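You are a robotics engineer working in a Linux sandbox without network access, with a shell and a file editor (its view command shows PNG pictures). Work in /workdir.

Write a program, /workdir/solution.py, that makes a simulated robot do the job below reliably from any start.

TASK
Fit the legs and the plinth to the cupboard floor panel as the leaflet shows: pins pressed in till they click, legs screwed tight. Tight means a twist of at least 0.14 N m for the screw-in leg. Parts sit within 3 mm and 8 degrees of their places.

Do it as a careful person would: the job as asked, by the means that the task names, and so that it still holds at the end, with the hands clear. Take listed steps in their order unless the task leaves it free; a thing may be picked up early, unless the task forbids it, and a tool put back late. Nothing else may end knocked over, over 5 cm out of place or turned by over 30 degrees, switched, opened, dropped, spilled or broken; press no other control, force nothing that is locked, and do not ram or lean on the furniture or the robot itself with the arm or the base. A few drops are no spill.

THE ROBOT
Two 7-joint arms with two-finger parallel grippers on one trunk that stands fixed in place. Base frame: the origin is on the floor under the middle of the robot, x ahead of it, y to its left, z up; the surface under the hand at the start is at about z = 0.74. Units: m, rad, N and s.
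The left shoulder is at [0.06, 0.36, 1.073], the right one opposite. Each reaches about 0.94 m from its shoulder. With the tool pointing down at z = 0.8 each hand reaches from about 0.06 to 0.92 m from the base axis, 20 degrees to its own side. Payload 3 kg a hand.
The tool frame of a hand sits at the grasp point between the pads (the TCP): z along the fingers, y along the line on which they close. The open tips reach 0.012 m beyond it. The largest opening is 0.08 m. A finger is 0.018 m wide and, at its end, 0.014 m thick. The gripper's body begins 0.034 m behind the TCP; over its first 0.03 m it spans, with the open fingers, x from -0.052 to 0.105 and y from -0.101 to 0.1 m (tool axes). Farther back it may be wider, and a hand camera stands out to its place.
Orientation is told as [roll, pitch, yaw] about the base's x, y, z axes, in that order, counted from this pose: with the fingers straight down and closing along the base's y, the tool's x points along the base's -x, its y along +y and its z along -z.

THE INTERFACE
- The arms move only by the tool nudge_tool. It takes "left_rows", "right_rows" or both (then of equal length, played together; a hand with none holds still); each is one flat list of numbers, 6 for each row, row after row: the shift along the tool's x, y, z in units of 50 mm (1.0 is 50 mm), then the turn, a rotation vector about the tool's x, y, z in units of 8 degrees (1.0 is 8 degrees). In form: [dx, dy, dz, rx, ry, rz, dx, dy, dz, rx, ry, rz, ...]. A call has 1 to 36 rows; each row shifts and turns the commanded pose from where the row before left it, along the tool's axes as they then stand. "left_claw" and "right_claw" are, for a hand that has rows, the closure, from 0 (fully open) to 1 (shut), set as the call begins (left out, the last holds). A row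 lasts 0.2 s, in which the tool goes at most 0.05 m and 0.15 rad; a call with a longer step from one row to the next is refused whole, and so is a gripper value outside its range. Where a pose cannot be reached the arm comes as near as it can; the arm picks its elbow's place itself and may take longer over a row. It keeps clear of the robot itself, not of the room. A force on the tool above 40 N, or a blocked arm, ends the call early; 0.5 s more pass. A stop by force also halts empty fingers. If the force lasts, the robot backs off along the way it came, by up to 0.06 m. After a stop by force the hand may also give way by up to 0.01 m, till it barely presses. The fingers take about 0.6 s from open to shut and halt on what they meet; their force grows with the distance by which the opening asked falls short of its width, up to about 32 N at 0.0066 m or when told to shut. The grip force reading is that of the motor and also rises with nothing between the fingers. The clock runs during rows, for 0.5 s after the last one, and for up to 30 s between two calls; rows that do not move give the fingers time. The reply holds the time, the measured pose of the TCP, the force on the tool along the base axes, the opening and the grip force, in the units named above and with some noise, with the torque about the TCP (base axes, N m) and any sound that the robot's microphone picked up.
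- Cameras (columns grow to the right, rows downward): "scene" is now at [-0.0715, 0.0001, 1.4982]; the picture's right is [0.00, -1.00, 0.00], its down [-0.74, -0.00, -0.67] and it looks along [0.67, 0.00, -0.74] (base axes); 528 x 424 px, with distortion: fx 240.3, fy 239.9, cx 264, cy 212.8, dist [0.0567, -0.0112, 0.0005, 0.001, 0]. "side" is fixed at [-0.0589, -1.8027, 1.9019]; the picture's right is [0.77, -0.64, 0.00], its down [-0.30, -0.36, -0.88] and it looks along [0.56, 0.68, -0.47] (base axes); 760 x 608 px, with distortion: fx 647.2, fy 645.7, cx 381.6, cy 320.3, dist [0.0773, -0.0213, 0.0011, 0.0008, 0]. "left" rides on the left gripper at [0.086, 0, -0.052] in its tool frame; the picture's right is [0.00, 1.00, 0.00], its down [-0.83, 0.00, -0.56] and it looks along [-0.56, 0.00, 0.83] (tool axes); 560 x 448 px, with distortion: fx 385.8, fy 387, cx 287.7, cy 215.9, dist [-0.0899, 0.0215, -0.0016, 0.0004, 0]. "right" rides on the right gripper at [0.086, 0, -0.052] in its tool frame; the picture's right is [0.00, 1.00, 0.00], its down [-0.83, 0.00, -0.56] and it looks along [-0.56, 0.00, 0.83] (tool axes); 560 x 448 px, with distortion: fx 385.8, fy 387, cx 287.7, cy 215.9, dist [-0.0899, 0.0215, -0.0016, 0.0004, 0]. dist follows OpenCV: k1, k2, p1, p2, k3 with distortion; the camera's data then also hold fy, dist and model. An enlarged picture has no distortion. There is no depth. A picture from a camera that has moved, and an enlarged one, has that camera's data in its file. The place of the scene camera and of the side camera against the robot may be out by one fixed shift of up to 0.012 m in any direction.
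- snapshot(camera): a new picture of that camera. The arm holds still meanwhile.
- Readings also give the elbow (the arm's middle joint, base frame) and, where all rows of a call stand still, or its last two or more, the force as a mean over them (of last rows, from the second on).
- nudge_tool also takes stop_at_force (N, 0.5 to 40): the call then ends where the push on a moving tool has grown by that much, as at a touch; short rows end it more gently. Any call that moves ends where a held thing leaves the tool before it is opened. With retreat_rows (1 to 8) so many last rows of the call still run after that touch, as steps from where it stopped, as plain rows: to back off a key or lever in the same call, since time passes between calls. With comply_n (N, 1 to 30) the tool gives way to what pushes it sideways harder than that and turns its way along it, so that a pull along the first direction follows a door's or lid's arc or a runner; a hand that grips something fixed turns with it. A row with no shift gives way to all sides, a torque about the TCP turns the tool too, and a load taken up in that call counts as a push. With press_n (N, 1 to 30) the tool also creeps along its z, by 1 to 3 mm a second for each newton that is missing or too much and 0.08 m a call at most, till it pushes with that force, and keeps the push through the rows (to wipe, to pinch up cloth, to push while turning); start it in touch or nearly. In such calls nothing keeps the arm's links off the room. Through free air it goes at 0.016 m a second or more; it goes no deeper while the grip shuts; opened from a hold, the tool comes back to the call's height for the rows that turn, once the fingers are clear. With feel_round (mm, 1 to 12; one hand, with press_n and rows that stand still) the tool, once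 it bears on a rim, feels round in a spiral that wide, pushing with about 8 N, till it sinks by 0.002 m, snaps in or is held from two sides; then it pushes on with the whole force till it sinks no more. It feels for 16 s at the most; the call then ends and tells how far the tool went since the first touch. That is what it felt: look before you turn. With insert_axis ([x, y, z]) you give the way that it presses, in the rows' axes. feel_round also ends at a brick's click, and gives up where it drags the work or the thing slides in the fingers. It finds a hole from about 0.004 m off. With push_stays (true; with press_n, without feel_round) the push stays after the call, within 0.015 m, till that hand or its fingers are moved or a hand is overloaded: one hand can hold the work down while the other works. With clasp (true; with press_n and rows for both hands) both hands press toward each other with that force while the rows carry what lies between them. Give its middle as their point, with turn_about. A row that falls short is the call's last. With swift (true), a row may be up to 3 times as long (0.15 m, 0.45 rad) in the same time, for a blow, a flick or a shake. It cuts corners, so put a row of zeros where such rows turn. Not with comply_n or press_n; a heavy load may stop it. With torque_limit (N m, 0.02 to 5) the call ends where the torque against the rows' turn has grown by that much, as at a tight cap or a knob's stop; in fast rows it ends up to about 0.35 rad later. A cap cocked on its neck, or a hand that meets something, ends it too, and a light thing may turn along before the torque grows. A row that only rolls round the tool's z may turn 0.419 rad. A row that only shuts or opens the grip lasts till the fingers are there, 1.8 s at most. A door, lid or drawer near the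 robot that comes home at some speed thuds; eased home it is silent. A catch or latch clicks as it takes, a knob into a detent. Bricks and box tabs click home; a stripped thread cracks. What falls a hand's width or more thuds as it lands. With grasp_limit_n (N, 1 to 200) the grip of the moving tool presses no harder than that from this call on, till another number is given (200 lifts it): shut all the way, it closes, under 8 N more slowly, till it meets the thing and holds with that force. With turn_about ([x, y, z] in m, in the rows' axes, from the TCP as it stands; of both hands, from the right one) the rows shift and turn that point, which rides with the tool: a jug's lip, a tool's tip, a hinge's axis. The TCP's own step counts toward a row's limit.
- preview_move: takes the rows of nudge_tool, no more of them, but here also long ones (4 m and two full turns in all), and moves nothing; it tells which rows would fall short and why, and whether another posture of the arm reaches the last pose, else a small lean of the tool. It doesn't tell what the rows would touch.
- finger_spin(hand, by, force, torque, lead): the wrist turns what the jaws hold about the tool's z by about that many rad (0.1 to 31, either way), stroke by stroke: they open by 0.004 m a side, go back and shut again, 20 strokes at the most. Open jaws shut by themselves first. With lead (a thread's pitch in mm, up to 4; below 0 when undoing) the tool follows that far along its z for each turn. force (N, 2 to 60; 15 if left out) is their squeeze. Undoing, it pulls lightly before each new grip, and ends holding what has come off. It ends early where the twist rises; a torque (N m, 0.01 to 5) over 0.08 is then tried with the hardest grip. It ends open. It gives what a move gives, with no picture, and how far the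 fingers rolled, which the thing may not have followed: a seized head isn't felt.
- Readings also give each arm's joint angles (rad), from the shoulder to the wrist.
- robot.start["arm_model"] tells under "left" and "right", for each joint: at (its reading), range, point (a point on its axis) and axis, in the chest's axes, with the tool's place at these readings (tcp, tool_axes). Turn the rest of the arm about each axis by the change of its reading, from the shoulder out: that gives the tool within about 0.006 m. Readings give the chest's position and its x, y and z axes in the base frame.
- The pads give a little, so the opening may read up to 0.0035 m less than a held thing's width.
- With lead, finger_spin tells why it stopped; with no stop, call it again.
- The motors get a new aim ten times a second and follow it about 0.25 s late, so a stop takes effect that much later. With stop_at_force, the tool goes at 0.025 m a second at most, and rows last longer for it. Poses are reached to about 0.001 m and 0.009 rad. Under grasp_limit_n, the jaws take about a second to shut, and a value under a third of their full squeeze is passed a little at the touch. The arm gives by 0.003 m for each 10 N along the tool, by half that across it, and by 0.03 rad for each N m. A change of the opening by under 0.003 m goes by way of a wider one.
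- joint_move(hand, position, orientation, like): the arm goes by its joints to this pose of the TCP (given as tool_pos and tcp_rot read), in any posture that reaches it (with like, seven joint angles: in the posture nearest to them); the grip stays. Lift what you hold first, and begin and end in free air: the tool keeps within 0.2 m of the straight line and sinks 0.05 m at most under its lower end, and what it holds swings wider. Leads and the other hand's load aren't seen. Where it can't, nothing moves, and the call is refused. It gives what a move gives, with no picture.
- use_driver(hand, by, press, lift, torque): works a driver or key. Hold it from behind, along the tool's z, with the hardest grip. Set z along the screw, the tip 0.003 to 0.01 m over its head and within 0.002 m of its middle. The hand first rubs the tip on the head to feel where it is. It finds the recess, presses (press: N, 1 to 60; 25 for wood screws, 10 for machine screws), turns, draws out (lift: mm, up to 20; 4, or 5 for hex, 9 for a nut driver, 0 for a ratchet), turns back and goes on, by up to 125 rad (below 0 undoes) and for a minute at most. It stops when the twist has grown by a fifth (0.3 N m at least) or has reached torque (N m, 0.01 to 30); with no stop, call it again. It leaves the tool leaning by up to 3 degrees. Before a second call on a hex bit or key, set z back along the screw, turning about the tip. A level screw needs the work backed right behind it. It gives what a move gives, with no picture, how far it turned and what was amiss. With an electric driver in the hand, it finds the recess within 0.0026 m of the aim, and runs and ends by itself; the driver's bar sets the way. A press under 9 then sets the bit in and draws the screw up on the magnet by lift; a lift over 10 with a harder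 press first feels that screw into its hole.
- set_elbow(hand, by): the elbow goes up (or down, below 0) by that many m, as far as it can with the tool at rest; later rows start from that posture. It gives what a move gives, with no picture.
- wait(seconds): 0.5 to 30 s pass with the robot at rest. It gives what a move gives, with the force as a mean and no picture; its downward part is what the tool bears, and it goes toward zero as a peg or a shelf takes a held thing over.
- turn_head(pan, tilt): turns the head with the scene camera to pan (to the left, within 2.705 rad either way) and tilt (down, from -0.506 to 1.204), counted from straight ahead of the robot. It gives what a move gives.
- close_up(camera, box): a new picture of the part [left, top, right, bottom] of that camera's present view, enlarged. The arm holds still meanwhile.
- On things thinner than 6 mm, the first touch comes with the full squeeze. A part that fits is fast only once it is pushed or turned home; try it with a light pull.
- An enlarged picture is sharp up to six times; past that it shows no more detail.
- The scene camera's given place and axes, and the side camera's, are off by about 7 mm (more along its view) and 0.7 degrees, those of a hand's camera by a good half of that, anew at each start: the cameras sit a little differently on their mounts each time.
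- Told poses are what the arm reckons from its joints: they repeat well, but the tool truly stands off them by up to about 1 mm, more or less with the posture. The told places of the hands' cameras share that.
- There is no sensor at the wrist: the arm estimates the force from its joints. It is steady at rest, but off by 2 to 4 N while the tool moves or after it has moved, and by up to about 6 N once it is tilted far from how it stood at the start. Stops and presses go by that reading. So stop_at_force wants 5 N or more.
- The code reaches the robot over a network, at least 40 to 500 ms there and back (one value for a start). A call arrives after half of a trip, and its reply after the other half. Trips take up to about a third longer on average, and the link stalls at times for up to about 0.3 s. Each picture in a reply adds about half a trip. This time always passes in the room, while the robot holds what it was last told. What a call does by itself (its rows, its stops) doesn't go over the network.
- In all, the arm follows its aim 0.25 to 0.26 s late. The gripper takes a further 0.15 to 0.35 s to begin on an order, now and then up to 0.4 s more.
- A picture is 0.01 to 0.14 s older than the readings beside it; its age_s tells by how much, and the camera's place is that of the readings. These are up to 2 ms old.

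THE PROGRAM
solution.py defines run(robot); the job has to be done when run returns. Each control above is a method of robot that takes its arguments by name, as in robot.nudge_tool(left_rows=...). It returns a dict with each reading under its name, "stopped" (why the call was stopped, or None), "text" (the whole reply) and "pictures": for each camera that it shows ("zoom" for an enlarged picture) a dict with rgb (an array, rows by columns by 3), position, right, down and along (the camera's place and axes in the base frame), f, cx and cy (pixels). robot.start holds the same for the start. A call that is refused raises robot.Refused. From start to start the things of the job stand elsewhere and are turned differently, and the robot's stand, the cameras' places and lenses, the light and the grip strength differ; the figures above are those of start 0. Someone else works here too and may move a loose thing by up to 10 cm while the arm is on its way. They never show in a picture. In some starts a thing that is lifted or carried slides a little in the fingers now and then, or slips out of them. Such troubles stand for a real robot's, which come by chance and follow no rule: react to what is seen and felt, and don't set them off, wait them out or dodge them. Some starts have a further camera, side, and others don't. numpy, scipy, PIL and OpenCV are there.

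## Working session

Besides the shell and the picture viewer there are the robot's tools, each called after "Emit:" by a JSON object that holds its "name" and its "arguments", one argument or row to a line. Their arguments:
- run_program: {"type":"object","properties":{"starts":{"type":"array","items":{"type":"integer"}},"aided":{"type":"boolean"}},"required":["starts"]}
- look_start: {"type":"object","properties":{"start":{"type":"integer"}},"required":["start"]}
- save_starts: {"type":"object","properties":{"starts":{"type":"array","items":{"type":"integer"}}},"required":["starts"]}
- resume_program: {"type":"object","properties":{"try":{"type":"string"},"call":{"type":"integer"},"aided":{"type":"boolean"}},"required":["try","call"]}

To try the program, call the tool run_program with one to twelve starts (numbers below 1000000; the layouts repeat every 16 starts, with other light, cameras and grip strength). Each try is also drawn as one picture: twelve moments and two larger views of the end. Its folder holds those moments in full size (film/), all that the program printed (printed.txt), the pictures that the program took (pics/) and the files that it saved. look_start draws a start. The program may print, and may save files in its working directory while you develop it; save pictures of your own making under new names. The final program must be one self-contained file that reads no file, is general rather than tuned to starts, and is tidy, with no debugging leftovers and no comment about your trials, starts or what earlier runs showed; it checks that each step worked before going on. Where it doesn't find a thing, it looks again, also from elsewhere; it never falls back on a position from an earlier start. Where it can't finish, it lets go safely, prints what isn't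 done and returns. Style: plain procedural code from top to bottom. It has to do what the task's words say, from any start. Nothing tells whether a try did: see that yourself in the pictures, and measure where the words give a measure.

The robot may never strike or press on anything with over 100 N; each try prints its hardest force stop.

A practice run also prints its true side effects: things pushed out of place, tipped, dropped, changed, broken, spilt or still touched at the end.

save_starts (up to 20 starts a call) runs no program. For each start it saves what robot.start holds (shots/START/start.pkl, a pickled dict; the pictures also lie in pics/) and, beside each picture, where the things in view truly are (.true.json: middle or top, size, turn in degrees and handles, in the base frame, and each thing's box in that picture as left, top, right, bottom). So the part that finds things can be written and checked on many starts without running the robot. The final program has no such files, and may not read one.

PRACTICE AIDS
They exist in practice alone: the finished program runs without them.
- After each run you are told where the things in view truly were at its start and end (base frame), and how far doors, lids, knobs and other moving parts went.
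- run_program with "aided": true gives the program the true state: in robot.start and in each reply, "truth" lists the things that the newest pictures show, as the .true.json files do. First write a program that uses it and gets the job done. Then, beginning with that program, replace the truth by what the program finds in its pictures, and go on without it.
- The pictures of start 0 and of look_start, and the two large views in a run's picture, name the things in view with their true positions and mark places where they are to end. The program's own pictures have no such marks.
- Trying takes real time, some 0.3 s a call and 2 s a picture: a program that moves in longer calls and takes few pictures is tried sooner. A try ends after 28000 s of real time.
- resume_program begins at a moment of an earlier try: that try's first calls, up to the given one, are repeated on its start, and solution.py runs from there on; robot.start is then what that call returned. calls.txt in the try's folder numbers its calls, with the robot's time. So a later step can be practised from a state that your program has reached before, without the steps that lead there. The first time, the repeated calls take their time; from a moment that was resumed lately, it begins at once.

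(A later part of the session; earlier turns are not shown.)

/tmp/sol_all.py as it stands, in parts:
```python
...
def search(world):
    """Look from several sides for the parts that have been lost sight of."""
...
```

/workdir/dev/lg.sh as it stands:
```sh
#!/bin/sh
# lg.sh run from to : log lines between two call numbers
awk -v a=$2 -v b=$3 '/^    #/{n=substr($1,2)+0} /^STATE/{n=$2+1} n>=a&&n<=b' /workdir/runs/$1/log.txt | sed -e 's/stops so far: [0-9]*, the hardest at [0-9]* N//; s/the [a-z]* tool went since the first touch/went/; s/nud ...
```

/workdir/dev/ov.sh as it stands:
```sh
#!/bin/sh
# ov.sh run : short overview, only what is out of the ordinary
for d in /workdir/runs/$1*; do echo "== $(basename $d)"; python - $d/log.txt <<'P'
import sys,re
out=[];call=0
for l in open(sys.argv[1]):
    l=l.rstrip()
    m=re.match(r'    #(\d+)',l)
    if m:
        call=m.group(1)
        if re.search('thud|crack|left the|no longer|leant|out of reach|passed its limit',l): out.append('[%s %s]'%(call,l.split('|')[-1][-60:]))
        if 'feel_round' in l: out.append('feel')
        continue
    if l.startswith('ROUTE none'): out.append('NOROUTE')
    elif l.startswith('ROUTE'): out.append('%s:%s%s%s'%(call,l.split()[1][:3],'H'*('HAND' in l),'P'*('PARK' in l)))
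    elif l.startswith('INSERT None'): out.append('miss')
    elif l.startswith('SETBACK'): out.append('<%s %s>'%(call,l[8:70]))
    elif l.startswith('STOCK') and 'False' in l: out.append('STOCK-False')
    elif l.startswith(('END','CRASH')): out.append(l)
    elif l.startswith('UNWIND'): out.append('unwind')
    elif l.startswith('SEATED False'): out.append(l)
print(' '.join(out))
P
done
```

```bash
cd /workdir; grep -n -i "plinth" runs/023_start30/log.txt | tail -30 | cut -c1-220; tail -40 runs/023_start30/log.txt | cut -c1-220
```

```text
308:ROUTE plinth (154.7,0.1,-17.9 t0.1 y0.1) left c7.1 tool (146.7,0.1,71.1 t0.0 y90.1) mis0 w16  PARK -> (-59.6,259.4,-1.2 t0.0 y120.0) real 550 cpu 85
317:  refit plinth grade 0.93 (154.8,0.0,-17.9 t0.1 y-0.1) moved [ 0.1 -0.1  0.   0.  -0.1 -0.1]
319:  refit plinth grade 0.93 (154.6,0.2,-17.7 t0.0 y-0.1) moved [-0.1  0.1  0.1 -0.   0.1 -0. ]
329:  refit plinth grade 0.90 (154.6,3.0,44.5 t1.1 y0.4) moved [-0.   0.8 -0.1  0.   1.  -0.5]
330:  refit plinth grade 0.94 (154.5,1.2,43.7 t0.2 y-0.1) moved [ 0.1  0.8  0.7  0.1 -0.1  0. ]
333:  refit plinth grade 0.95 (-58.2,260.3,15.3 t1.3 y119.3) moved [ 0.  -0.   0.8  0.  -1.3  0.6]
334:  refit plinth grade 0.96 (-57.0,261.0,15.0 t2.2 y119.5) moved [ 0.1  0.   1.1  0.  -2.2  0.4]
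342:  refit plinth grade 0.82 (-58.9,259.4,-1.1 t0.1 y120.3) moved [ 0.7  0.   0.1  0.  -0.   0.3]
587:ROUTE plinth (-58.9,259.4,-1.1 t0.1 y120.3) left c8.4 tool (-54.8,252.5,87.9 t0.0 y30.3) mis0 w16  PARK -> (180.8,80.0,-17.2 t0.0 y180.0) real 885 cpu 99
589:  refit plinth grade 0.84 (-58.6,260.2,-1.2 t0.2 y120.4) moved [ 0.2  0.7 -0.2  0.2  0.   0.2]
591:  refit plinth grade 0.85 (-58.9,260.3,-1.5 t0.3 y120.5) moved [-0.1 -0.  -0.2  0.1  0.2  0.1]
599:  refit plinth grade 0.95 (-59.3,260.3,60.6 t0.7 y120.6) moved [-0.   0.9  0.4  0.  -0.6 -0.1]
600:  refit plinth grade 0.95 (-59.2,260.4,60.3 t0.6 y120.6) moved [-0.   0.9  0.7  0.1 -0.4 -0.1]
603:  refit plinth grade 0.96 (179.9,79.7,-1.2 t0.3 y179.7) moved [-0.  -0.1  0.  -0.   0.2  0.1]
604:  refit plinth grade 0.96 (179.9,80.6,-1.8 t0.9 y179.6) moved [-0.  -0.1  0.6 -0.   0.8  0.1]
613:  refit plinth grade 0.93 (180.6,80.7,-17.4 t0.1 y179.8) moved [-0.1  0.7 -0.2 -0.   0.1 -0.2]
825:ROUTE plinth (180.6,80.7,-17.4 t0.1 y179.8) left c1.1 tool (188.6,80.6,71.6 t0.0 y-90.2) mis0 w16   -> (-111.3,0.0,0.0 t0.0 y0.0) real 1460 cpu 111
828:  refit plinth grade 0.91 (180.2,80.0,-17.4 t0.1 y179.9) moved [-0.4 -0.6 -0.  -0.1 -0.   0.1]
830:  refit plinth grade 0.90 (180.6,80.2,-17.4 t0.2 y179.9) moved [ 0.3  0.2 -0.1 -0.  -0.1 -0. ]
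840:  refit plinth grade 0.93 (180.8,82.1,43.3 t0.6 y179.7) moved [ 0.   0.7  0.6  0.  -0.6  0.2]
841:  refit plinth grade 0.95 (180.9,81.3,42.5 t0.4 y179.7) moved [ 0.   0.7  1.4  0.  -0.1  0.2]
845:  refit plinth grade 0.82 (-112.4,-0.3,45.7 t0.5 y-0.2) moved [ 0.6  0.   0.4 -0.1 -0.3  0.1]
846:  refit plinth grade 0.86 (-112.1,3.6,45.0 t0.2 y0.1) moved [ 3.7  0.3  1.1 -0.1  0.2 -0.2]
861:  refit plinth grade 0.87 (-110.9,1.1,-1.0 t0.1 y0.0) moved [ 0.4  1.1 -1.   0.1 -0.1  0. ]
862:SEATED True plinth [ 0.4  1.1 -1.   0.1 -0.1  0. ]
    #599 1497s r nudge_ rows=18 (-241.8,-450.1,292.2 t0.2 y-179.9) F [-1.2 -0.2  2.9] o69.9  
    #600 1502s l nudge_ rows=16 claw=0.71 (189.0,81.1,187.1 t0.2 y-90.4) F [ 0.3 -0.4  0.4] o23.4  
  refit plinth grade 0.91 (180.2,80.0,-17.4 t0.1 y179.9) moved [-0.4 -0.6 -0.  -0.1 -0.   0.1]
    #602 1506s l nudge_ rows=6 stop_at_force=12 (187.8,81.2,116.1 t0.2 y-89.9) F [ 0.3 -0.8 -0.8] o23.4  
  refit plinth grade 0.90 (180.6,80.2,-17.4 t0.2 y179.9) moved [ 0.3  0.2 -0.1 -0.  -0.1 -0. ]
    #604 1507s l nudge_ rows=2 (187.8,81.2,116.2 t0.2 y-89.9) F [ 1.1 -1.4 -1.1] o23.4  
    #605 1508s l nudge_ rows=2 (188.8,80.7,116.1 t0.2 y-89.9) F [ 1.3 -0.2 -0.5] o23.4  
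    #606 1509s l nudge_ rows=2 (188.7,80.2,116.1 t0.2 y-90.4) F [0.8 0.  0.2] o23.4  
    #607 1510s l nudge_ rows=2 (188.6,80.2,116.2 t0.2 y-90.0) F [ 1.2 -0.5  0.8] o23.4  
    #608 1512s l nudge_ rows=4 stop_at_force=9 (188.2,80.2,79.7 t0.1 y-90.1) F [0.8 0.3 1.4] o23.4  
    #609 1514s l nudge_ rows=2 stop_at_force=9 (188.2,80.0,72.3 t0.1 y-90.1) F [-0.1 -0.2 -0.1] o23.4  
    #610 1515s l nudge_ rows=1 claw=1.0 (188.3,80.4,72.2 t0.3 y-90.1) F [-0.5 -1.8  1. ] o15.9  
    #611 1517s l nudge_ rows=4 stop_at_force=16 (188.1,80.6,103.9 t0.3 y-90.1) F [ 0.  -0.7 -4.1] o15.9  
    #612 1518s l nudge_ rows=4 (188.2,80.7,133.6 t0.3 y-90.1) F [ 0.2 -1.4 -2.8] o15.9  
  refit plinth grade 0.93 (180.8,82.1,43.3 t0.6 y179.7) moved [ 0.   0.7  0.6  0.  -0.6  0.2]
  refit plinth grade 0.95 (180.9,81.3,42.5 t0.4 y179.7) moved [ 0.   0.7  1.4  0.  -0.1  0.2]
  grip [-0.9  8.7 90.3] axis [   1.    0. -100.]
    #614 1526s l nudge_ rows=31 (-121.0,-0.6,136.3 t0.5 y90.6) F [ 1.1 -0.5 -3.4] o15.9  
    #615 1530s r nudge_ rows=15 claw=0.0 (-150.2,-206.1,234.0 t13.9 y-110.2) F [ 0.  -1.3  3.4] o80.1  
  refit plinth grade 0.82 (-112.4,-0.3,45.7 t0.5 y-0.2) moved [ 0.6  0.   0.4 -0.1 -0.3  0.1]
  refit plinth grade 0.86 (-112.1,3.6,45.0 t0.2 y0.1) moved [ 3.7  0.3  1.1 -0.1  0.2 -0.2]
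  grip [-0.8  8.9 90.7] axis [   1.6   -0.2 -100. ]
  lineup mouth (-111.3,0.0,0.0 t0.0 y0.0) seat (-111.3,0.0,0.0 t0.0 y0.0)
    #618 1532s l nudge_ rows=4 (-119.0,-0.3,103.3 t1.1 y90.2) F [ 0.   0.3 -2.7] o15.9  
    #619 1533s l nudge_ rows=2 (-120.4,-1.1,103.4 t1.1 y90.2) F [ 1.2 -0.8 -2.7] o15.9  
    #620 1534s l nudge_ rows=2 (-120.4,-1.0,103.3 t1.1 y90.2) F [ 1.8 -0.4 -2.7] o15.9  
    #621 1535s l nudge_ rows=2 (-120.4,-1.0,103.4 t1.1 y90.2) F [ 1.6 -0.5 -2.3] o15.9  
    #622 1537s l nudge_ rows=7 stop_at_force=7 (-119.1,-0.1,90.3 t1.2 y90.2) F [ 2.  -0.5 -1.8] o15.9 stopped in row 7 (left hand): the force on the tool changed by as much as was asked; the commanded pose now lies on th
    #623 1538s l nudge_ rows=3 press_n=14 (-119.8,-0.4,90.4 t1.1 y90.2) F [ 1.3 -0.3 10.9] o15.9  
  held at (-110.2,0.4,-0.2 t0.5 y-0.1)
    #624 1539s l nudge_ rows=1 (-119.9,-0.1,90.4 t0.9 y90.1) F [ 0.9  0.2 -3.1] o15.9  
INSERT in
    #625 1541s l nudge_ rows=2 claw=0.7 (-119.8,-0.1,90.6 t0.9 y90.1) F [ 1.4 -1.1  1. ] o23.9  
    #626 1543s l nudge_ rows=6 (-119.8,-1.0,134.7 t0.9 y90.1) F [-0.1 -0.7 -0.4] o23.9  
    #628 1544s l nudge_ rows=4 (-119.8,-1.1,194.9 t0.9 y90.1) F [0.6 0.5 0.4] o23.9  
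  refit plinth grade 0.87 (-110.9,1.1,-1.0 t0.1 y0.0) moved [ 0.4  1.1 -1.   0.1 -0.1  0. ]
SEATED True plinth [ 0.4  1.1 -1.   0.1 -0.1  0. ]
    #630 1548s l nudge_ rows=16 (-240.2,389.4,291.3 t0.4 y180.0) F [ 0.8 -1.1  0.6] o23.9  
    #631 1552s r nudge_ rows=15 (-242.5,-448.6,293.1 t0.2 y-180.0) F [-1.5 -2.   2.7] o80.1  
END real 1521 cpu 113 calls 631
```

```bash
cd /workdir; dev/lg.sh 023_start30 255 330 190 | grep -v "rows=2 (" | head -120
```

```text
#255 568s l rows=16 claw=0.71 (145.5,0.5,184.6 t0.1 y89.9) F [0.5 0. 0.1] o23.1 
 refit plinth grade 0.93 (154.8,0.0,-17.9 t0.1 y-0.1) moved [ 0.1 -0.1 0. 0. -0.1 -0.1]
#257 572s l rows=6 saf=12 (146.9,-0.1,116.8 t0.1 y89.9) F [ 1.2 -0.3 0.2] o23.1 
 refit plinth grade 0.93 (154.6,0.2,-17.7 t0.0 y-0.1) moved [-0.1 0.1 0.1 -0. 0.1 -0. ]
#263 579s l rows=4 saf=9 (146.3,0.1,79.2 t0.1 y89.9) F [ 0.7 -0.5 -0.9] o23.1 
#264 580s l rows=2 saf=9 (146.6,0.1,71.1 t0.1 y89.9) F [-0.4 -0.9 -0.8] o23.1 
#265 582s l rows=1 claw=1.0 (146.5,0.3,71.2 t0.5 y89.9) F [ 1.4 -0.6 -0.5] o15.9 
#266 583s l rows=4 saf=16 (146.1,0.2,103.2 t0.4 y89.9) F [ 1.6 0. -3.6] o15.9 
#267 585s l rows=4 (146.5,0.8,133.4 t0.4 y89.9) F [-0.1 -0.4 -2.8] o15.9 
 refit plinth grade 0.90 (154.6,3.0,44.5 t1.1 y0.4) moved [-0. 0.8 -0.1 0. 1. -0.5]
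 refit plinth grade 0.94 (154.5,1.2,43.7 t0.2 y-0.1) moved [ 0.1 0.8 0.7 0.1 -0.1 0. ]
 grip [ 2.3 8.8 88.8] axis [ -2.6 0. -100. ]
#269 591s l rows=24 (-55.7,251.2,104.9 t1.3 y-150.5) F [-0.3 -0.5 -3.2] o15.9 
 refit plinth grade 0.95 (-58.2,260.3,15.3 t1.3 y119.3) moved [ 0. -0. 0.8 0. -1.3 0.6]
 refit plinth grade 0.96 (-57.0,261.0,15.0 t2.2 y119.5) moved [ 0.1 0. 1.1 0. -2.2 0.4]
 grip [ 0.2 8.8 89.6] axis [ -0.4 0. -100. ]
#274 596s l rows=4 saf=5 (-55.7,251.9,87.7 t0.6 y-149.6) F [ 1. -1. -3.9] o15.9 STOP row 4
#275 597s l rows=2 claw=0.7 (-55.5,251.8,87.8 t0.6 y-149.7) F [ 0.2 -0.1 -0.1] o23.9 
#276 599s l rows=6 (-55.9,251.8,132.3 t0.6 y-149.7) F [ 0.8 -0.6 0. ] o23.9 
 refit plinth grade 0.82 (-58.9,259.4,-1.1 t0.1 y120.3) moved [ 0.7 0. 0.1 0. -0. 0.3]
STATE 277
ROUTE pin (209.8,-80.4,-1.6 t0.7 y-19.1) right c4.0 tool (207.4,-81.2,16.1 t15.0 y20.0) mis14 w13 -> (-24.5,105.0,4.7 t0.0 y-10.0) real 595 cpu 87
#278 603s l rows=11 (-240.6,390.6,290.9 t0.2 y180.0) F [ 0.9 -0.6 0.4] o23.9 
#279 610s r rows=31 claw=0.74 (196.9,-85.8,130.1 t15.0 y20.0) F [-1.3 0.4 0.7] o20.3 
 refit pin grade 0.96 (209.5,-80.3,-1.6 t0.0 y-0.0) moved [-0.3 0. -0. -0. 0. 0. ]
#281 614s r rows=6 saf=12 (196.5,-85.6,59.7 t15.0 y19.8) F [-0.6 -2.1 1.7] o20.3 
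 refit pin grade 0.93 (209.5,-80.8,-1.9 t0.3 y-1.5) moved [-0. -0.4 -0.2 -0.2 0.2 -1.5]
#286 620s r rows=4 saf=9 (205.7,-82.2,24.1 t14.8 y18.4) F [-1.8 -0.4 2.2] o20.3 
#287 620s r rows=2 saf=9 (207.3,-81.5,15.8 t14.8 y18.4) F [-1.3 -2. 1.9] o20.3 
#288 622s r rows=1 claw=1.0 (207.2,-81.4,15.9 t14.8 y18.4) F [-1.5 -2. 2.5] o12.2 
#289 624s r rows=4 saf=16 (206.8,-81.1,47.5 t14.8 y18.4) F [ 0. -0.2 0.3] o12.2 
#290 625s r rows=4 (206.4,-82.0,77.6 t14.8 y18.4) F [-0.4 -0.2 0.9] o12.2 
 refit pin grade 0.90 (209.2,-82.0,60.1 t1.3 y-1.5) moved [-0.7 -0.1 -0.3 0. -1.1 0.1]
 refit pin grade 0.90 (208.6,-82.3,59.5 t1.1 y-2.8) moved [-1.5 0. 0.2 0.1 -0.7 1.4]
 grip [-3.3 -0.1 17.4] axis [ 27.9 0.1 -96. ]
#292 629s r rows=15 (-26.3,104.8,50.7 t16.1 y10.2) F [-1.4 0.9 1.6] o12.2 
 refit pin grade 0.83 (-23.2,104.4,33.1 t0.2 y-9.9) moved [ 0. 0.1 0.1 0. -0.1 0.1]
 refit pin grade 0.83 (-23.2,104.4,33.1 t0.3 y-10.3) moved [-0. 0.1 0.1 0. -0.1 0.5]
 grip [-3.3 -0.1 17.4] axis [ 28.1 0.1 -96. ]
 refit socket grade 0.76 (-61.3,104.9,0.9 t0.4 y-0.7) moved [ 0.2 0.7 0. -0.1 -0. 0.5]
SEATED True socket [ 0.2 -0.1 0.2 -0.1 -0.4 -0.7]
 lineup mouth (-24.3,104.5,4.7 t0.0 y-10.7) seat (-24.3,104.9,4.7 t0.0 y-10.7)
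#297 634s r rows=9 saf=7 (-26.0,104.7,38.8 t16.1 y9.3) F [-1.1 0.2 2.3] o12.2 STOP row 6
#298 651s r rows=3 press_n=14 feel_round=2.5 (-27.2,101.6,38.4 t16.7 y8.7) F [ 2.2 -2. 9.9] o12.2 went: [-0.0017, -0.0035, -0.0002] 
 held at (-25.4,102.0,20.8 t0.5 y-11.2)
#299 652s r rows=1 (-27.9,102.3,38.5 t16.2 y9.4) F [ 0.8 -0.8 5.3] o12.2 
 refit pin grade 0.81 (-22.7,102.3,22.1 t4.3 y-10.4) moved [ 1.1 0.1 -0.6 -0.1 4.4 -0.3]
 refit pin grade 0.83 (-24.2,102.1,20.5 t9.2 y-7.3) moved [-2.3 -0.1 0.4 -0.1 9.2 -3.6]
 grip [-0.9 0. 17. ] axis [ 20.6 -0.2 -97.8]
#301 653s r rows=1 saf=20 (-28.5,102.7,43.9 t16.1 y9.4) F [-0.7 -1.2 1.5] o12.2 
INSERT None
#302 656s r rows=8 (-26.8,104.6,49.0 t12.2 y9.4) F [-0.4 -2. 2.3] o12.2 
 refit pin grade 0.82 (-22.8,104.7,32.6 t1.8 y-10.1) moved [-0.2 -0.1 -0.3 -0.1 1.5 -0.3]
 refit pin grade 0.85 (-24.1,104.5,31.3 t4.5 y-9.0) moved [-2.5 -0. 0.7 -0.1 4.2 -1.4]
 grip [-0.6 -0. 16.8] axis [ 18. -0.4 -98.4]
 refit socket grade 0.79 (-61.5,105.0,1.0 t0.5 y-1.3) moved [-0.2 0.1 0.1 -0.1 -0.1 -0.6]
SEATED True socket [-0. 0. 0.3 -0.2 -0.5 -1.3]
 lineup mouth (-24.5,104.2,4.7 t0.0 y-11.3) seat (-24.5,105.0,4.7 t0.0 y-11.3)
#307 660s r rows=9 saf=7 (-26.2,103.9,38.7 t10.8 y8.2) F [-1.9 -1.7 1. ] o12.2 STOP row 4
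#308 677s r rows=3 press_n=14 feel_round=2.5 (-23.4,102.1,38.8 t10.9 y7.5) F [-3.3 0.3 9.3] o12.2 went: [0.0027, -0.002, 0.0001] 
 held at (-20.9,102.7,22.2 t0.7 y-11.9)
#309 678s r rows=1 (-22.7,101.5,39.0 t10.5 y8.2) F [-3.8 -0.8 6.4] o12.2 
#310 679s r rows=1 (-22.0,100.3,39.1 t10.4 y8.2) F [-1.5 -0.2 2.5] o12.2 
 refit pin grade 0.83 (-18.2,100.5,22.5 t1.3 y-11.2) moved [-0.3 -0.2 -0. -0.1 1.2 -0.1]
 refit pin grade 0.84 (-20.7,100.1,20.2 t6.2 y-9.0) moved [-4.5 -0.2 1.8 -0.1 6. -2.5]
 grip [-0.5 -0.2 16.8] axis [ 16. -0.6 -98.7]
#312 680s r rows=1 saf=20 (-21.9,100.2,44.6 t10.6 y8.2) F [-1.8 -0.1 2. ] o12.2 
INSERT None
#313 682s r rows=8 (-26.5,104.0,49.5 t9.5 y9.1) F [0.2 0.5 0.9] o12.2 
 refit pin grade 0.84 (-22.9,103.9,32.8 t0.9 y-10.1) moved [-0.3 0. 0.1 -0.1 0.6 -0.1]
 refit pin grade 0.86 (-24.5,103.6,31.3 t3.9 y-10.6) moved [-3.1 0.1 1.3 0. 3.6 0.3]
 grip [-0.7 -0.2 16.9] axis [ 15. -0.7 -98.9]
 refit socket grade 0.75 (-60.6,104.2,0.9 t0.6 y-1.5) moved [ 0.9 -0.8 -0. -0. -0. -0.2]
SEATED True socket [ 0.9 -0.8 0.2 -0.2 -0.6 -1.5]
 lineup mouth (-23.6,103.3,4.7 t0.0 y-11.5) seat (-23.6,104.2,4.7 t0.0 y-11.5)
#317 686s r rows=9 saf=7 (-25.0,102.8,38.8 t8.7 y7.8) F [-1.7 -0.6 1.5] o12.2 STOP row 3
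#318 703s r rows=3 press_n=14 feel_round=2.5 (-27.5,102.3,38.2 t9.2 y6.0) F [-1.2 -0.3 10.6] o12.2 went: [-0.0024, -0.0009, -0.0005] 
 held at (-25.5,102.9,21.5 t0.7 y-13.2)
#319 704s r rows=1 (-27.3,102.1,38.4 t8.6 y7.1) F [ 0.2 -2.2 4.7] o12.2 
 refit pin grade 0.62 (-23.0,102.0,21.1 t0.7 y-12.1) moved [ 0.6 0.2 0.7 -0. 0.7 -0. ]
 refit pin grade 0.93 (-22.9,102.1,21.2 t21.8 y-14.4) moved [-5.3 0.1 1.6 0.1 21.8 0.7]
 refit pin grade 0.51 (-30.7,100.8,11.5 t27.9 y-14.5) moved [ 2.3 0.5 6. 0. -27.9 0.4]
 refit pin grade 0.55 (-25.4,101.6,14.4 t16.8 y-14.4) moved [ -2.5 0.3 6.4 0. -16.8 1.7]
 refit pin grade 0.92 (-23.0,102.1,21.1 t21.9 y-13.9) moved [-0.8 0.1 -0.2 0.1 21.9 0.2]
 refit pin grade 0.80 (-20.7,102.4,19.9 t39.2 y-15.0) moved [-7.8 0.4 5.6 0.2 24.2 -2.2]
 refit pin grade 0.93 (-22.8,102.1,21.2 t21.6 y-14.3) moved [-5.2 0.1 1.6 0.1 36.6 0.6]
 grip [ 0.4 -0.1 17.5] axis [-22.5 -0.4 -97.4]
#321 705s r rows=1 saf=20 (-27.1,101.5,44.4 t8.5 y7.1) F [-1. -1.3 1.1] o12.2 
INSERT None
SETBACK a pin doesn't go into its place
#322 706s r wait seconds=0.5 (-27.0,101.5,44.7 t8.5 y7.1) F [-1.4 -1.3 0.8] o12.2 
#323 707s r wait seconds=0.5 (-27.0,101.5,44.6 t8.5 y7.1) F [-1.5 -1.2 0.7] o12.2 
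#324 712s r rows=20 (-58.5,-44.1,49.5 t13.1 y-69.6) F [-0.3 -1.7 1.9] o12.2 
 refit pin grade 0.87 (-59.4,-41.5,31.8 t1.4 y-89.4) moved [-0.1 0. 0.4 0. -1.2 -0.1]
 refit pin grade 0.88 (-59.4,-41.6,31.8 t2.8 y-88.6) moved [ 0.5 0. 0.4 0.1 -2.6 -1. ]
 grip [-0. -0.1 17.9] axis [-20.5 -0.3 -97.9]
#330 719s r rows=4 saf=5 (-58.4,-43.7,33.9 t12.4 y-70.1) F [-2.3 -1.1 1. ] o12.2 STOP row 4
```

```bash
cd /workdir; cat > dev/st_ins.py <<'E'
import sys,re,glob,collections
C=collections.defaultdict(collections.Counter)
for f in sorted(sum([glob.glob('/workdir/runs/%s*/log.txt'%r) for r in sys.argv[1:]],[])):
    kind=None;ev=[];call=0;tool=''
    for l in open(f):
        m=re.match(r'    #(\d+)',l)
        if m: call=m.group(1)
        if l.startswith('ROUTE'): kind=l.split()[1]
        if 'lineup' in l: ev=[];seat=float(re.search(r'seat \([^,]*,[^,]*,([-\d.]+)',l).group(1))
        if 'stop_at_force=7' in l: tool=re.search(r'\([^)]*\)',l).group(0)
        if 'feel_round' in l: ev.append('F')
        elif 'press_n=10' in l: ev.append('p')
        if 'held at' in l and ev: ev.append('%.0f'%(float(re.search(r'at \([^,]*,[^,]*,([-\d.]+)',l).group(1))-seat))
        if l.startswith('INSERT'):
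            C[kind][l.split()[1]+('F' if 'F' in ev else '')]+=1
            if 'F' in ev or 'None' in l: print(f.split('/')[3],call,kind,l.split()[1],' '.join(ev),tool)
for k,v in C.items(): print(k,dict(v))
E
python dev/st_ins.py 020 021 023
```

```text
020_start16 184 pin clicked F 3 0 (27.0,105.1,31.1 t15.3 y-177.6)
020_start16 230 pin clicked F 5 0 (23.2,-105.5,30.2 t0.3 y-179.6)
020_start16 276 pin clicked F 5 1 (-24.6,-104.2,36.5 t0.8 y-9.7)
020_start16 337 pin clicked F 4 0 (-24.4,104.5,33.6 t1.1 y-10.2)
020_start17 74 socket in F 0 0 (-62.5,104.0,39.4 t0.7 y30.1)
020_start18 146 socket None F 11 (-61.2,-105.3,40.6 t3.9 y32.8)
020_start18 181 pin clicked F 2 -2 (23.5,-105.6,28.9 t0.3 y179.4)
020_start18 204 pin clicked F 5 0 (-22.8,-104.3,35.7 t0.7 y-10.8)
020_start18 247 pin clicked F -1 (25.7,104.8,25.6 t0.2 y-179.6)
020_start18 286 pin clicked F 2 (-24.1,104.6,31.7 t0.2 y-10.7)
020_start19 169 pin None F 5 3 (23.9,-104.6,29.4 t0.5 y-179.7)
020_start19 180 pin None F 5 3 (24.2,-104.5,25.6 t0.6 y-179.6)
020_start19 189 pin clicked F 4 0 (25.1,-104.4,26.7 t2.9 y-180.0)
020_start19 216 pin clicked F 4 0 (-23.8,-104.9,29.3 t0.4 y-9.2)
020_start19 261 pin clicked F 5 1 (23.3,105.2,28.2 t0.3 y-179.8)
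020_start19 309 pin clicked F 1 -1 (-27.7,105.4,32.8 t15.0 y10.1)
020_start20 180 pin clicked F 2 0 (-26.1,104.4,26.4 t14.9 y10.5)
020_start20 230 pin clicked F 4 0 (25.5,-105.3,29.4 t0.5 y179.5)
020_start20 271 pin clicked F 5 0 (27.4,103.4,31.3 t14.9 y169.1)
020_start20 313 pin clicked F 4 0 (-22.2,-103.8,30.7 t14.4 y-159.2)
020_start20 383 leg in F 14 14 (63.2,-105.7,116.6 t0.3 y-179.8)
020_start20 466 leg in F 14 14 (-59.5,104.1,117.2 t0.7 y-179.9)
020_start21 101 socket in F 1 1 (-61.7,104.2,39.1 t0.9 y40.0)
020_start21 127 socket in F 0 0 (61.3,-105.2,38.8 t1.5 y-150.2)
020_start21 196 pin clicked F 3 -1 (-23.5,-105.3,28.6 t1.9 y-10.3)
020_start21 220 pin clicked F 2 0 (23.5,-105.6,27.2 t0.1 y179.6)
020_start21 242 pin clicked F 0 -2 (-23.4,105.1,29.9 t1.0 y-11.3)
020_start21 299 pin clicked F 2 -1 (25.0,104.7,29.9 t0.3 y-179.4)
020_start22 203 pin clicked F 5 1 (24.6,-104.5,26.4 t0.5 y179.4)
020_start22 226 pin clicked F 2 0 (26.8,105.0,32.5 t15.5 y-179.3)
020_start22 272 pin clicked F 5 1 (-23.4,105.2,34.4 t0.6 y-9.8)
020_start22 297 pin clicked F 1 (-26.6,-104.7,27.6 t15.6 y0.5)
020_start22 423 leg in F 13 13 (-59.7,-105.3,115.4 t0.3 y179.2)
020_start22 456 leg in F 14 14 (-61.6,105.3,116.8 t0.6 y-179.5)
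020_start22 483 plinth None  (-119.0,-1.1,93.9 t0.1 y90.0)
020_start23 172 pin clicked F 6 F 4 1 (26.5,-103.2,36.0 t0.4 y179.9)
020_start23 197 pin clicked F 5 1 (25.7,105.3,26.1 t0.1 y179.7)
020_start23 237 pin clicked F 5 1 (-23.7,104.3,36.1 t0.3 y-10.4)
020_start23 282 pin clicked F 2 0 (-22.7,-104.4,33.6 t15.3 y-158.8)
021_start17 94 socket in F 0 0 (-62.2,104.4,40.1 t0.5 y19.6)
021_start17 119 socket None F 6 F 6 (-60.2,-103.9,46.5 t0.6 y15.8)
021_start17 197 socket in F 0 0 (62.6,-105.6,39.4 t15.1 y147.8)
021_start17 224 pin clicked p 6 F 1 -2 (24.2,-106.1,29.4 t0.6 y-179.2)
021_start17 249 pin clicked F 12 F 4 -1 (-22.1,-104.4,36.9 t0.8 y-11.0)
021_start17 296 pin clicked p 6 F 4 -1 (23.9,104.0,27.3 t0.7 y-179.6)
021_start17 372 pin clicked p 6 F 1 -3 (-24.2,104.9,27.5 t0.7 y-9.4)
021_start17 470 leg in F 14 14 (60.6,-105.4,116.9 t0.2 y-179.3)
021_start17 561 leg in F 13 13 (-62.7,105.6,116.4 t0.6 y-179.7)
021_start23 180 pin clicked p 7 F 4 0 (24.3,-104.9,31.0 t0.1 y179.4)
021_start23 209 pin clicked p 6 F 2 -0 (23.8,105.4,26.5 t0.4 y179.0)
021_start23 450 leg in F 12 12 (62.4,105.3,115.7 t0.9 y179.9)
021_start24 208 pin clicked p 6 F 4 -0 (-25.1,105.2,30.5 t0.3 y-10.7)
021_start24 234 pin clicked p 7 F 2 -1 (24.7,104.2,28.9 t0.4 y-179.6)
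021_start24 356 leg in F 12 12 (62.1,-104.3,116.7 t0.5 y-179.6)
021_start25 76 socket in F -1 -1 (62.8,104.7,39.5 t0.6 y-160.5)
021_start25 126 socket in F -2 -2 (61.1,-105.6,38.3 t0.9 y159.9)
021_start25 229 pin clicked p 6 F 2 -1 (23.7,106.0,27.0 t0.0 y-176.3)
021_start25 266 pin clicked p 6 F 1 -2 (24.3,-104.9,27.2 t0.5 y178.0)
021_start25 293 pin clicked p 6 F -1 -1 (-26.3,-105.2,28.3 t15.2 y10.3)
021_start25 337 pin clicked F 4 -1 (-23.3,103.4,36.6 t1.0 y-12.0)
021_start26 126 socket in F -1 -1 (-60.8,105.0,39.9 t1.0 y-19.9)
021_start26 178 socket in F 0 0 (58.5,-102.2,43.7 t30.0 y-39.2)
021_start26 203 pin clicked p 7 F 1 -3 (24.5,104.5,29.5 t0.5 y-179.2)
021_start26 230 pin clicked p 6 F 0 -3 (-23.5,104.2,30.3 t0.3 y-13.4)
021_start26 276 pin clicked p 7 F 1 (27.3,-105.5,30.5 t14.9 y-178.2)
021_start27 249 pin clicked p 6 F 1 -1 (-23.9,-104.9,27.2 t0.5 y-9.1)
021_start27 330 leg in F 13 13 (63.2,-103.8,117.2 t0.7 y179.8)
021_start28 71 socket in F -0 -0 (60.6,104.1,38.9 t0.6 y179.8)
021_start28 173 pin clicked p 6 F 5 0 (24.2,-104.2,26.1 t0.1 y179.4)
021_start28 200 pin clicked p 6 F 1 -0 (24.3,104.5,26.0 t0.9 y-178.7)
021_start28 227 pin clicked F 4 0 (-26.1,104.8,36.1 t15.2 y-1.2)
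021_start28 335 pin clicked F 5 0 (-23.3,-104.4,37.0 t1.4 y-9.8)
021_start29 156 socket None  (-62.4,-104.0,27.8 t15.1 y-49.6)
021_start29 318 pin clicked p 6 F 1 -4 (24.0,104.4,29.4 t1.1 y-179.8)
021_start30 98 socket in F -0 -0 (-61.3,105.4,40.7 t1.2 y-20.2)
021_start30 152 socket in F -0 -0 (-62.5,-103.9,39.0 t30.2 y39.4)
021_start30 183 pin clicked p 6 F 4 0 (23.9,-105.0,26.4 t0.2 y-179.8)
021_start30 206 pin clicked F 4 0 (23.4,103.8,35.2 t0.7 y179.2)
021_start30 250 pin None F 16 (-25.9,105.0,39.2 t15.6 y8.8)
021_start30 260 pin None F 6 F 6 (-26.5,105.9,39.0 t9.5 y10.8)
021_start30 271 pin clicked F 6 F 5 1 (-24.5,105.0,39.2 t11.6 y10.0)
021_start30 337 pin clicked F 5 1 (-22.7,-106.2,37.5 t0.7 y-10.4)
021_start31 76 socket in F -0 -0 (62.5,104.0,39.0 t0.5 y170.1)
021_start31 130 socket in F -0 -0 (-61.7,-104.8,38.9 t1.0 y10.2)
021_start31 181 pin clicked F 5 0 (-23.4,-105.6,36.0 t1.2 y-11.4)
021_start31 206 pin clicked p 6 F 3 -0 (23.3,104.7,27.2 t0.4 y-178.9)
021_start31 357 pin clicked p 6 F 3 -0 (23.8,-105.3,29.4 t0.7 y-179.9)
021_start31 437 leg in F 13 13 (60.5,-105.4,116.0 t0.3 y179.7)
023_start22 261 pin clicked p 6 F 1 -1 (23.9,104.6,29.3 t0.5 y180.0)
023_start22 315 pin clicked p 7 F 1 -1 (-21.2,105.3,33.1 t23.6 y-176.8)
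023_start26 121 socket in F -0 -0 (-61.5,105.2,40.1 t0.5 y49.6)
023_start26 146 socket in F -1 -1 (-61.6,-105.9,44.6 t0.5 y90.2)
023_start26 226 pin clicked p 6 F 1 -3 (23.3,-105.7,29.4 t0.3 y-179.7)
023_start26 251 pin clicked p 7 F 0 -3 (-22.9,104.8,30.5 t0.2 y-9.4)
023_start26 274 pin clicked p 6 F 1 -4 (-19.0,-104.1,32.2 t23.3 y-167.9)
023_start26 346 pin clicked p 7 F 1 -2 (24.8,104.7,30.5 t0.3 y179.5)
023_start27 147 socket in F -0 -0 (60.9,-102.7,42.9 t22.2 y110.2)
023_start27 172 pin clicked p 7 F 2 -0 (25.7,105.0,34.3 t1.1 y-179.3)
023_start27 194 pin clicked F 5 0 (-24.8,105.8,37.0 t0.6 y-10.4)
023_start27 220 pin clicked p 6 F 2 -1 (24.9,-104.1,29.1 t0.4 y-179.8)
023_start27 243 pin clicked F 4 -0 (-24.2,-103.4,36.2 t0.9 y-9.8)
023_start27 357 leg in F 13 13 (63.4,-104.0,116.1 t0.8 y-179.7)
023_start27 445 leg in F 12 12 (-60.0,105.1,115.5 t0.3 y-179.9)
023_start28 173 pin clicked p 6 F 4 -0 (24.4,-104.3,28.6 t1.1 y-179.9)
023_start28 199 pin clicked p 6 F 3 -0 (24.3,104.4,29.4 t0.2 y179.6)
023_start28 228 pin clicked p 8 F 3 -0 (-25.2,105.4,31.6 t15.4 y10.0)
023_start28 330 pin clicked F 5 0 (-24.6,-104.6,35.9 t0.5 y-9.1)
023_start28 514 leg in F 13 13 (-61.4,106.3,116.0 t0.9 y-179.9)
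023_start29 94 socket in F -0 -1 (-61.2,105.5,40.1 t0.1 y-50.3)
023_start29 194 socket in F 0 -0 (-61.4,-105.6,42.5 t0.3 y120.6)
023_start29 373 pin clicked p 6 F -2 -2 (-22.1,-104.6,31.8 t15.7 y-159.3)
023_start30 103 socket in F -0 -0 (-61.0,106.2,39.6 t0.7 y-19.8)
023_start30 182 pin clicked p 6 F 4 0 (24.8,-104.6,27.1 t0.2 y-179.6)
023_start30 247 pin clicked p 5 F 2 -1 (-20.8,-105.7,31.2 t23.0 y170.4)
023_start30 301 pin None F 16 (-26.0,104.7,38.8 t16.1 y9.3)
023_start30 312 pin None F 18 (-26.2,103.9,38.7 t10.8 y8.2)
023_start30 321 pin None F 17 (-25.0,102.8,38.8 t8.7 y7.8)
023_start30 380 socket in F -0 -0 (-61.5,106.2,39.7 t0.7 y-30.2)
socket {'in': 76, 'inF': 21, 'NoneF': 2, 'None': 1}
pin {'clickedF': 73, 'NoneF': 7, 'clicked': 17, 'in': 1}
clip {'in': 45}
leg {'in': 71, 'inF': 13}
plinth {'in': 19, 'None': 1}
```

```bash
cd /workdir; dev/ov.sh 023; grep -n -B12 -A6 "stopped on its way" runs/023_start26/log.txt | cut -c1-260
```

```text
== 023_start22
53:soc 77:soc 101:soc 128:legHP unwind 167:soc 191:pin 214:pliP 236:pin feel 263:pin unwind 288:pin unwind feel 317:cli <328 the left hand got no hold of a clip> 336:cli 359:pliP 378:cli 402:leg 428:leg unwind 460:leg 486:leg 512:pli END real 1327 cpu 116 calls 540
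== 023_start26
51:soc <66 a socket has slipped out of the left hand> [69 ng left the tool; the commanded pose is now the measured one] <69 the left hand was stopped on its way: stopped in row 1 (left h> 77:soc 99:soc feel 125:soc feel 150:legP unwind 172:soc 202:pin feel 228:pin feel 253:pin feel 276:pliP unwind 300:pinP 323:pin feel 348:cli 371:cliP 391:cli 418:leg 448:leg 480:leg 513:leg 542:pli unwind END real 1399 cpu 125 calls 574
== 023_start27
unwind unwind 57:soc 80:soc 104:soc 128:soc feel 151:pin feel 174:pin feel 196:pin unwind feel 222:pin feel 245:pliP 267:cli 293:cli <297 a clip isn't where it was> 306:cli 333:leg feel 370:leg 399:leg unwind 425:leg feel 449:pli END real 1402 cpu 103 calls 480
== 023_start28
51:soc 76:soc 98:soc 121:soc 147:pin unwind feel 175:pin unwind feel 201:pin unwind feel 230:legP 248:legP 268:pinP 286:pinH unwind feel 332:cli unwind 360:pliP 386:cliP 408:cli unwind 436:leg 466:leg 494:leg feel 527:legP 547:leg 576:pli END real 1508 cpu 123 calls 609
== 023_start29
53:soc [67 ng left the tool; the commanded pose is now the measured one] <67 a socket has slipped out of the left hand> 75:soc feel 98:soc 120:soc unwind 151:socH unwind feel 198:pin 222:pinP 241:pin 268:pliP 288:pin 310:pinP 331:pinH unwind feel 375:cli 399:cliP 420:cli unwind 449:leg 484:leg 514:leg 543:leg 574:pli END real 1437 cpu 132 calls 603
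== 023_start30
52:soc 79:soc feel 107:soc unwind 133:soc 157:pin unwind feel 184:pin 205:legP 223:pin feel 249:pliP unwind unwind 276:pin feel miss feel miss feel miss <321 a pin doesn't go into its place> 332:pin SEATED False socket [ 0.4 -0.6  0.1 -0.2 -0.6  7. ] <348 a socket has turned out of its place> 360:soc feel 384:pin unwind 411:cli 437:pliP 459:cli 484:leg 518:leg 542:leg 571:leg 598:pli END real 1521 cpu 113 calls 631
42-    #62 182s l nudge_ rows=1 claw=1.0 (-17.7,304.2,27.7 t0.2 y-3.0) F [0.8 0.6 1.7] o37.4  
43-    #63 184s l nudge_ rows=4 stop_at_force=16 (-17.5,304.7,58.9 t0.2 y-3.0) F [-0.3 -0.4  1.6] o37.4  
44-    #64 186s l nudge_ rows=4 (-17.6,304.2,89.5 t0.2 y-3.0) F [ 0.3 -0.3  1. ] o37.4  
45-  refit socket grade 0.91 (-17.0,304.0,60.6 t1.1 y-2.9) moved [ 0.6  0.2  0.5 -0.1  1.  -0.1]
46-  refit socket grade 0.92 (-16.9,303.9,60.6 t1.3 y-2.9) moved [ 0.6  0.2  0.6 -0.1  1.2 -0.1]
47-  grip [ 1.2  0.2 29.2] axis [  -2.2   -0.1 -100. ]
48-    #66 192s l nudge_ rows=29 (61.9,105.2,74.3 t1.5 y179.8) F [ 0.1 -0.4  1.7] o0.0  
49-SETBACK a socket has slipped out of the left hand
50-    #67 193s r wait seconds=0.5 (-289.2,-400.0,289.8 t0.3 y179.9) F [1.5 0.3 1.2] o80.1  
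51-    #68 194s r wait seconds=0.5 (-289.3,-399.9,289.8 t0.3 y179.9) F [ 1.3 -0.2  1.1] o80.1  
52-FORGET socket (61.5,105.2,45.1 t0.3 y179.9)
53-    #69 195s l nudge_ rows=5 (61.8,105.1,74.8 t1.5 y179.8) F [-0.7 -0.8  1.9] o0.0 stopped in row 1 (left hand): the held thing left the tool; the commanded pose is now the measured one 
54:SETBACK the left hand was stopped on its way: stopped in row 1 (left hand): the held thing left the tool; the commanded pose is now the measured one
55-    #70 196s r wait seconds=0.5 (-289.3,-400.0,289.8 t0.3 y179.9) F [0.5 0.3 0.2] o80.1  
56-    #71 198s l nudge_ rows=5 (60.7,105.4,119.8 t1.5 y179.8) F [ 1.5 -0.8  1.6] o0.0  
57-    #72 199s r wait seconds=0.5 (-289.3,-400.0,289.8 t0.3 y179.9) F [ 0.9 -0.4  0. ] o80.1  
58-    #73 205s l nudge_ rows=25 claw=0.0 (89.4,127.1,217.3 t12.0 y29.8) F [-0.3 -0.6  1.2] o80.1  
59-    #75 210s l nudge_ rows=22 claw=0.0 (15.3,126.4,217.7 t11.9 y150.0) F [ 0.8 -1.2  1.5] o80.1  
60-    #77 215s l nudge_ rows=20 claw=0.0 (41.1,63.9,217.2 t11.7 y-105.0) F [-0.8 -0.2  2.1] o80.1  
```

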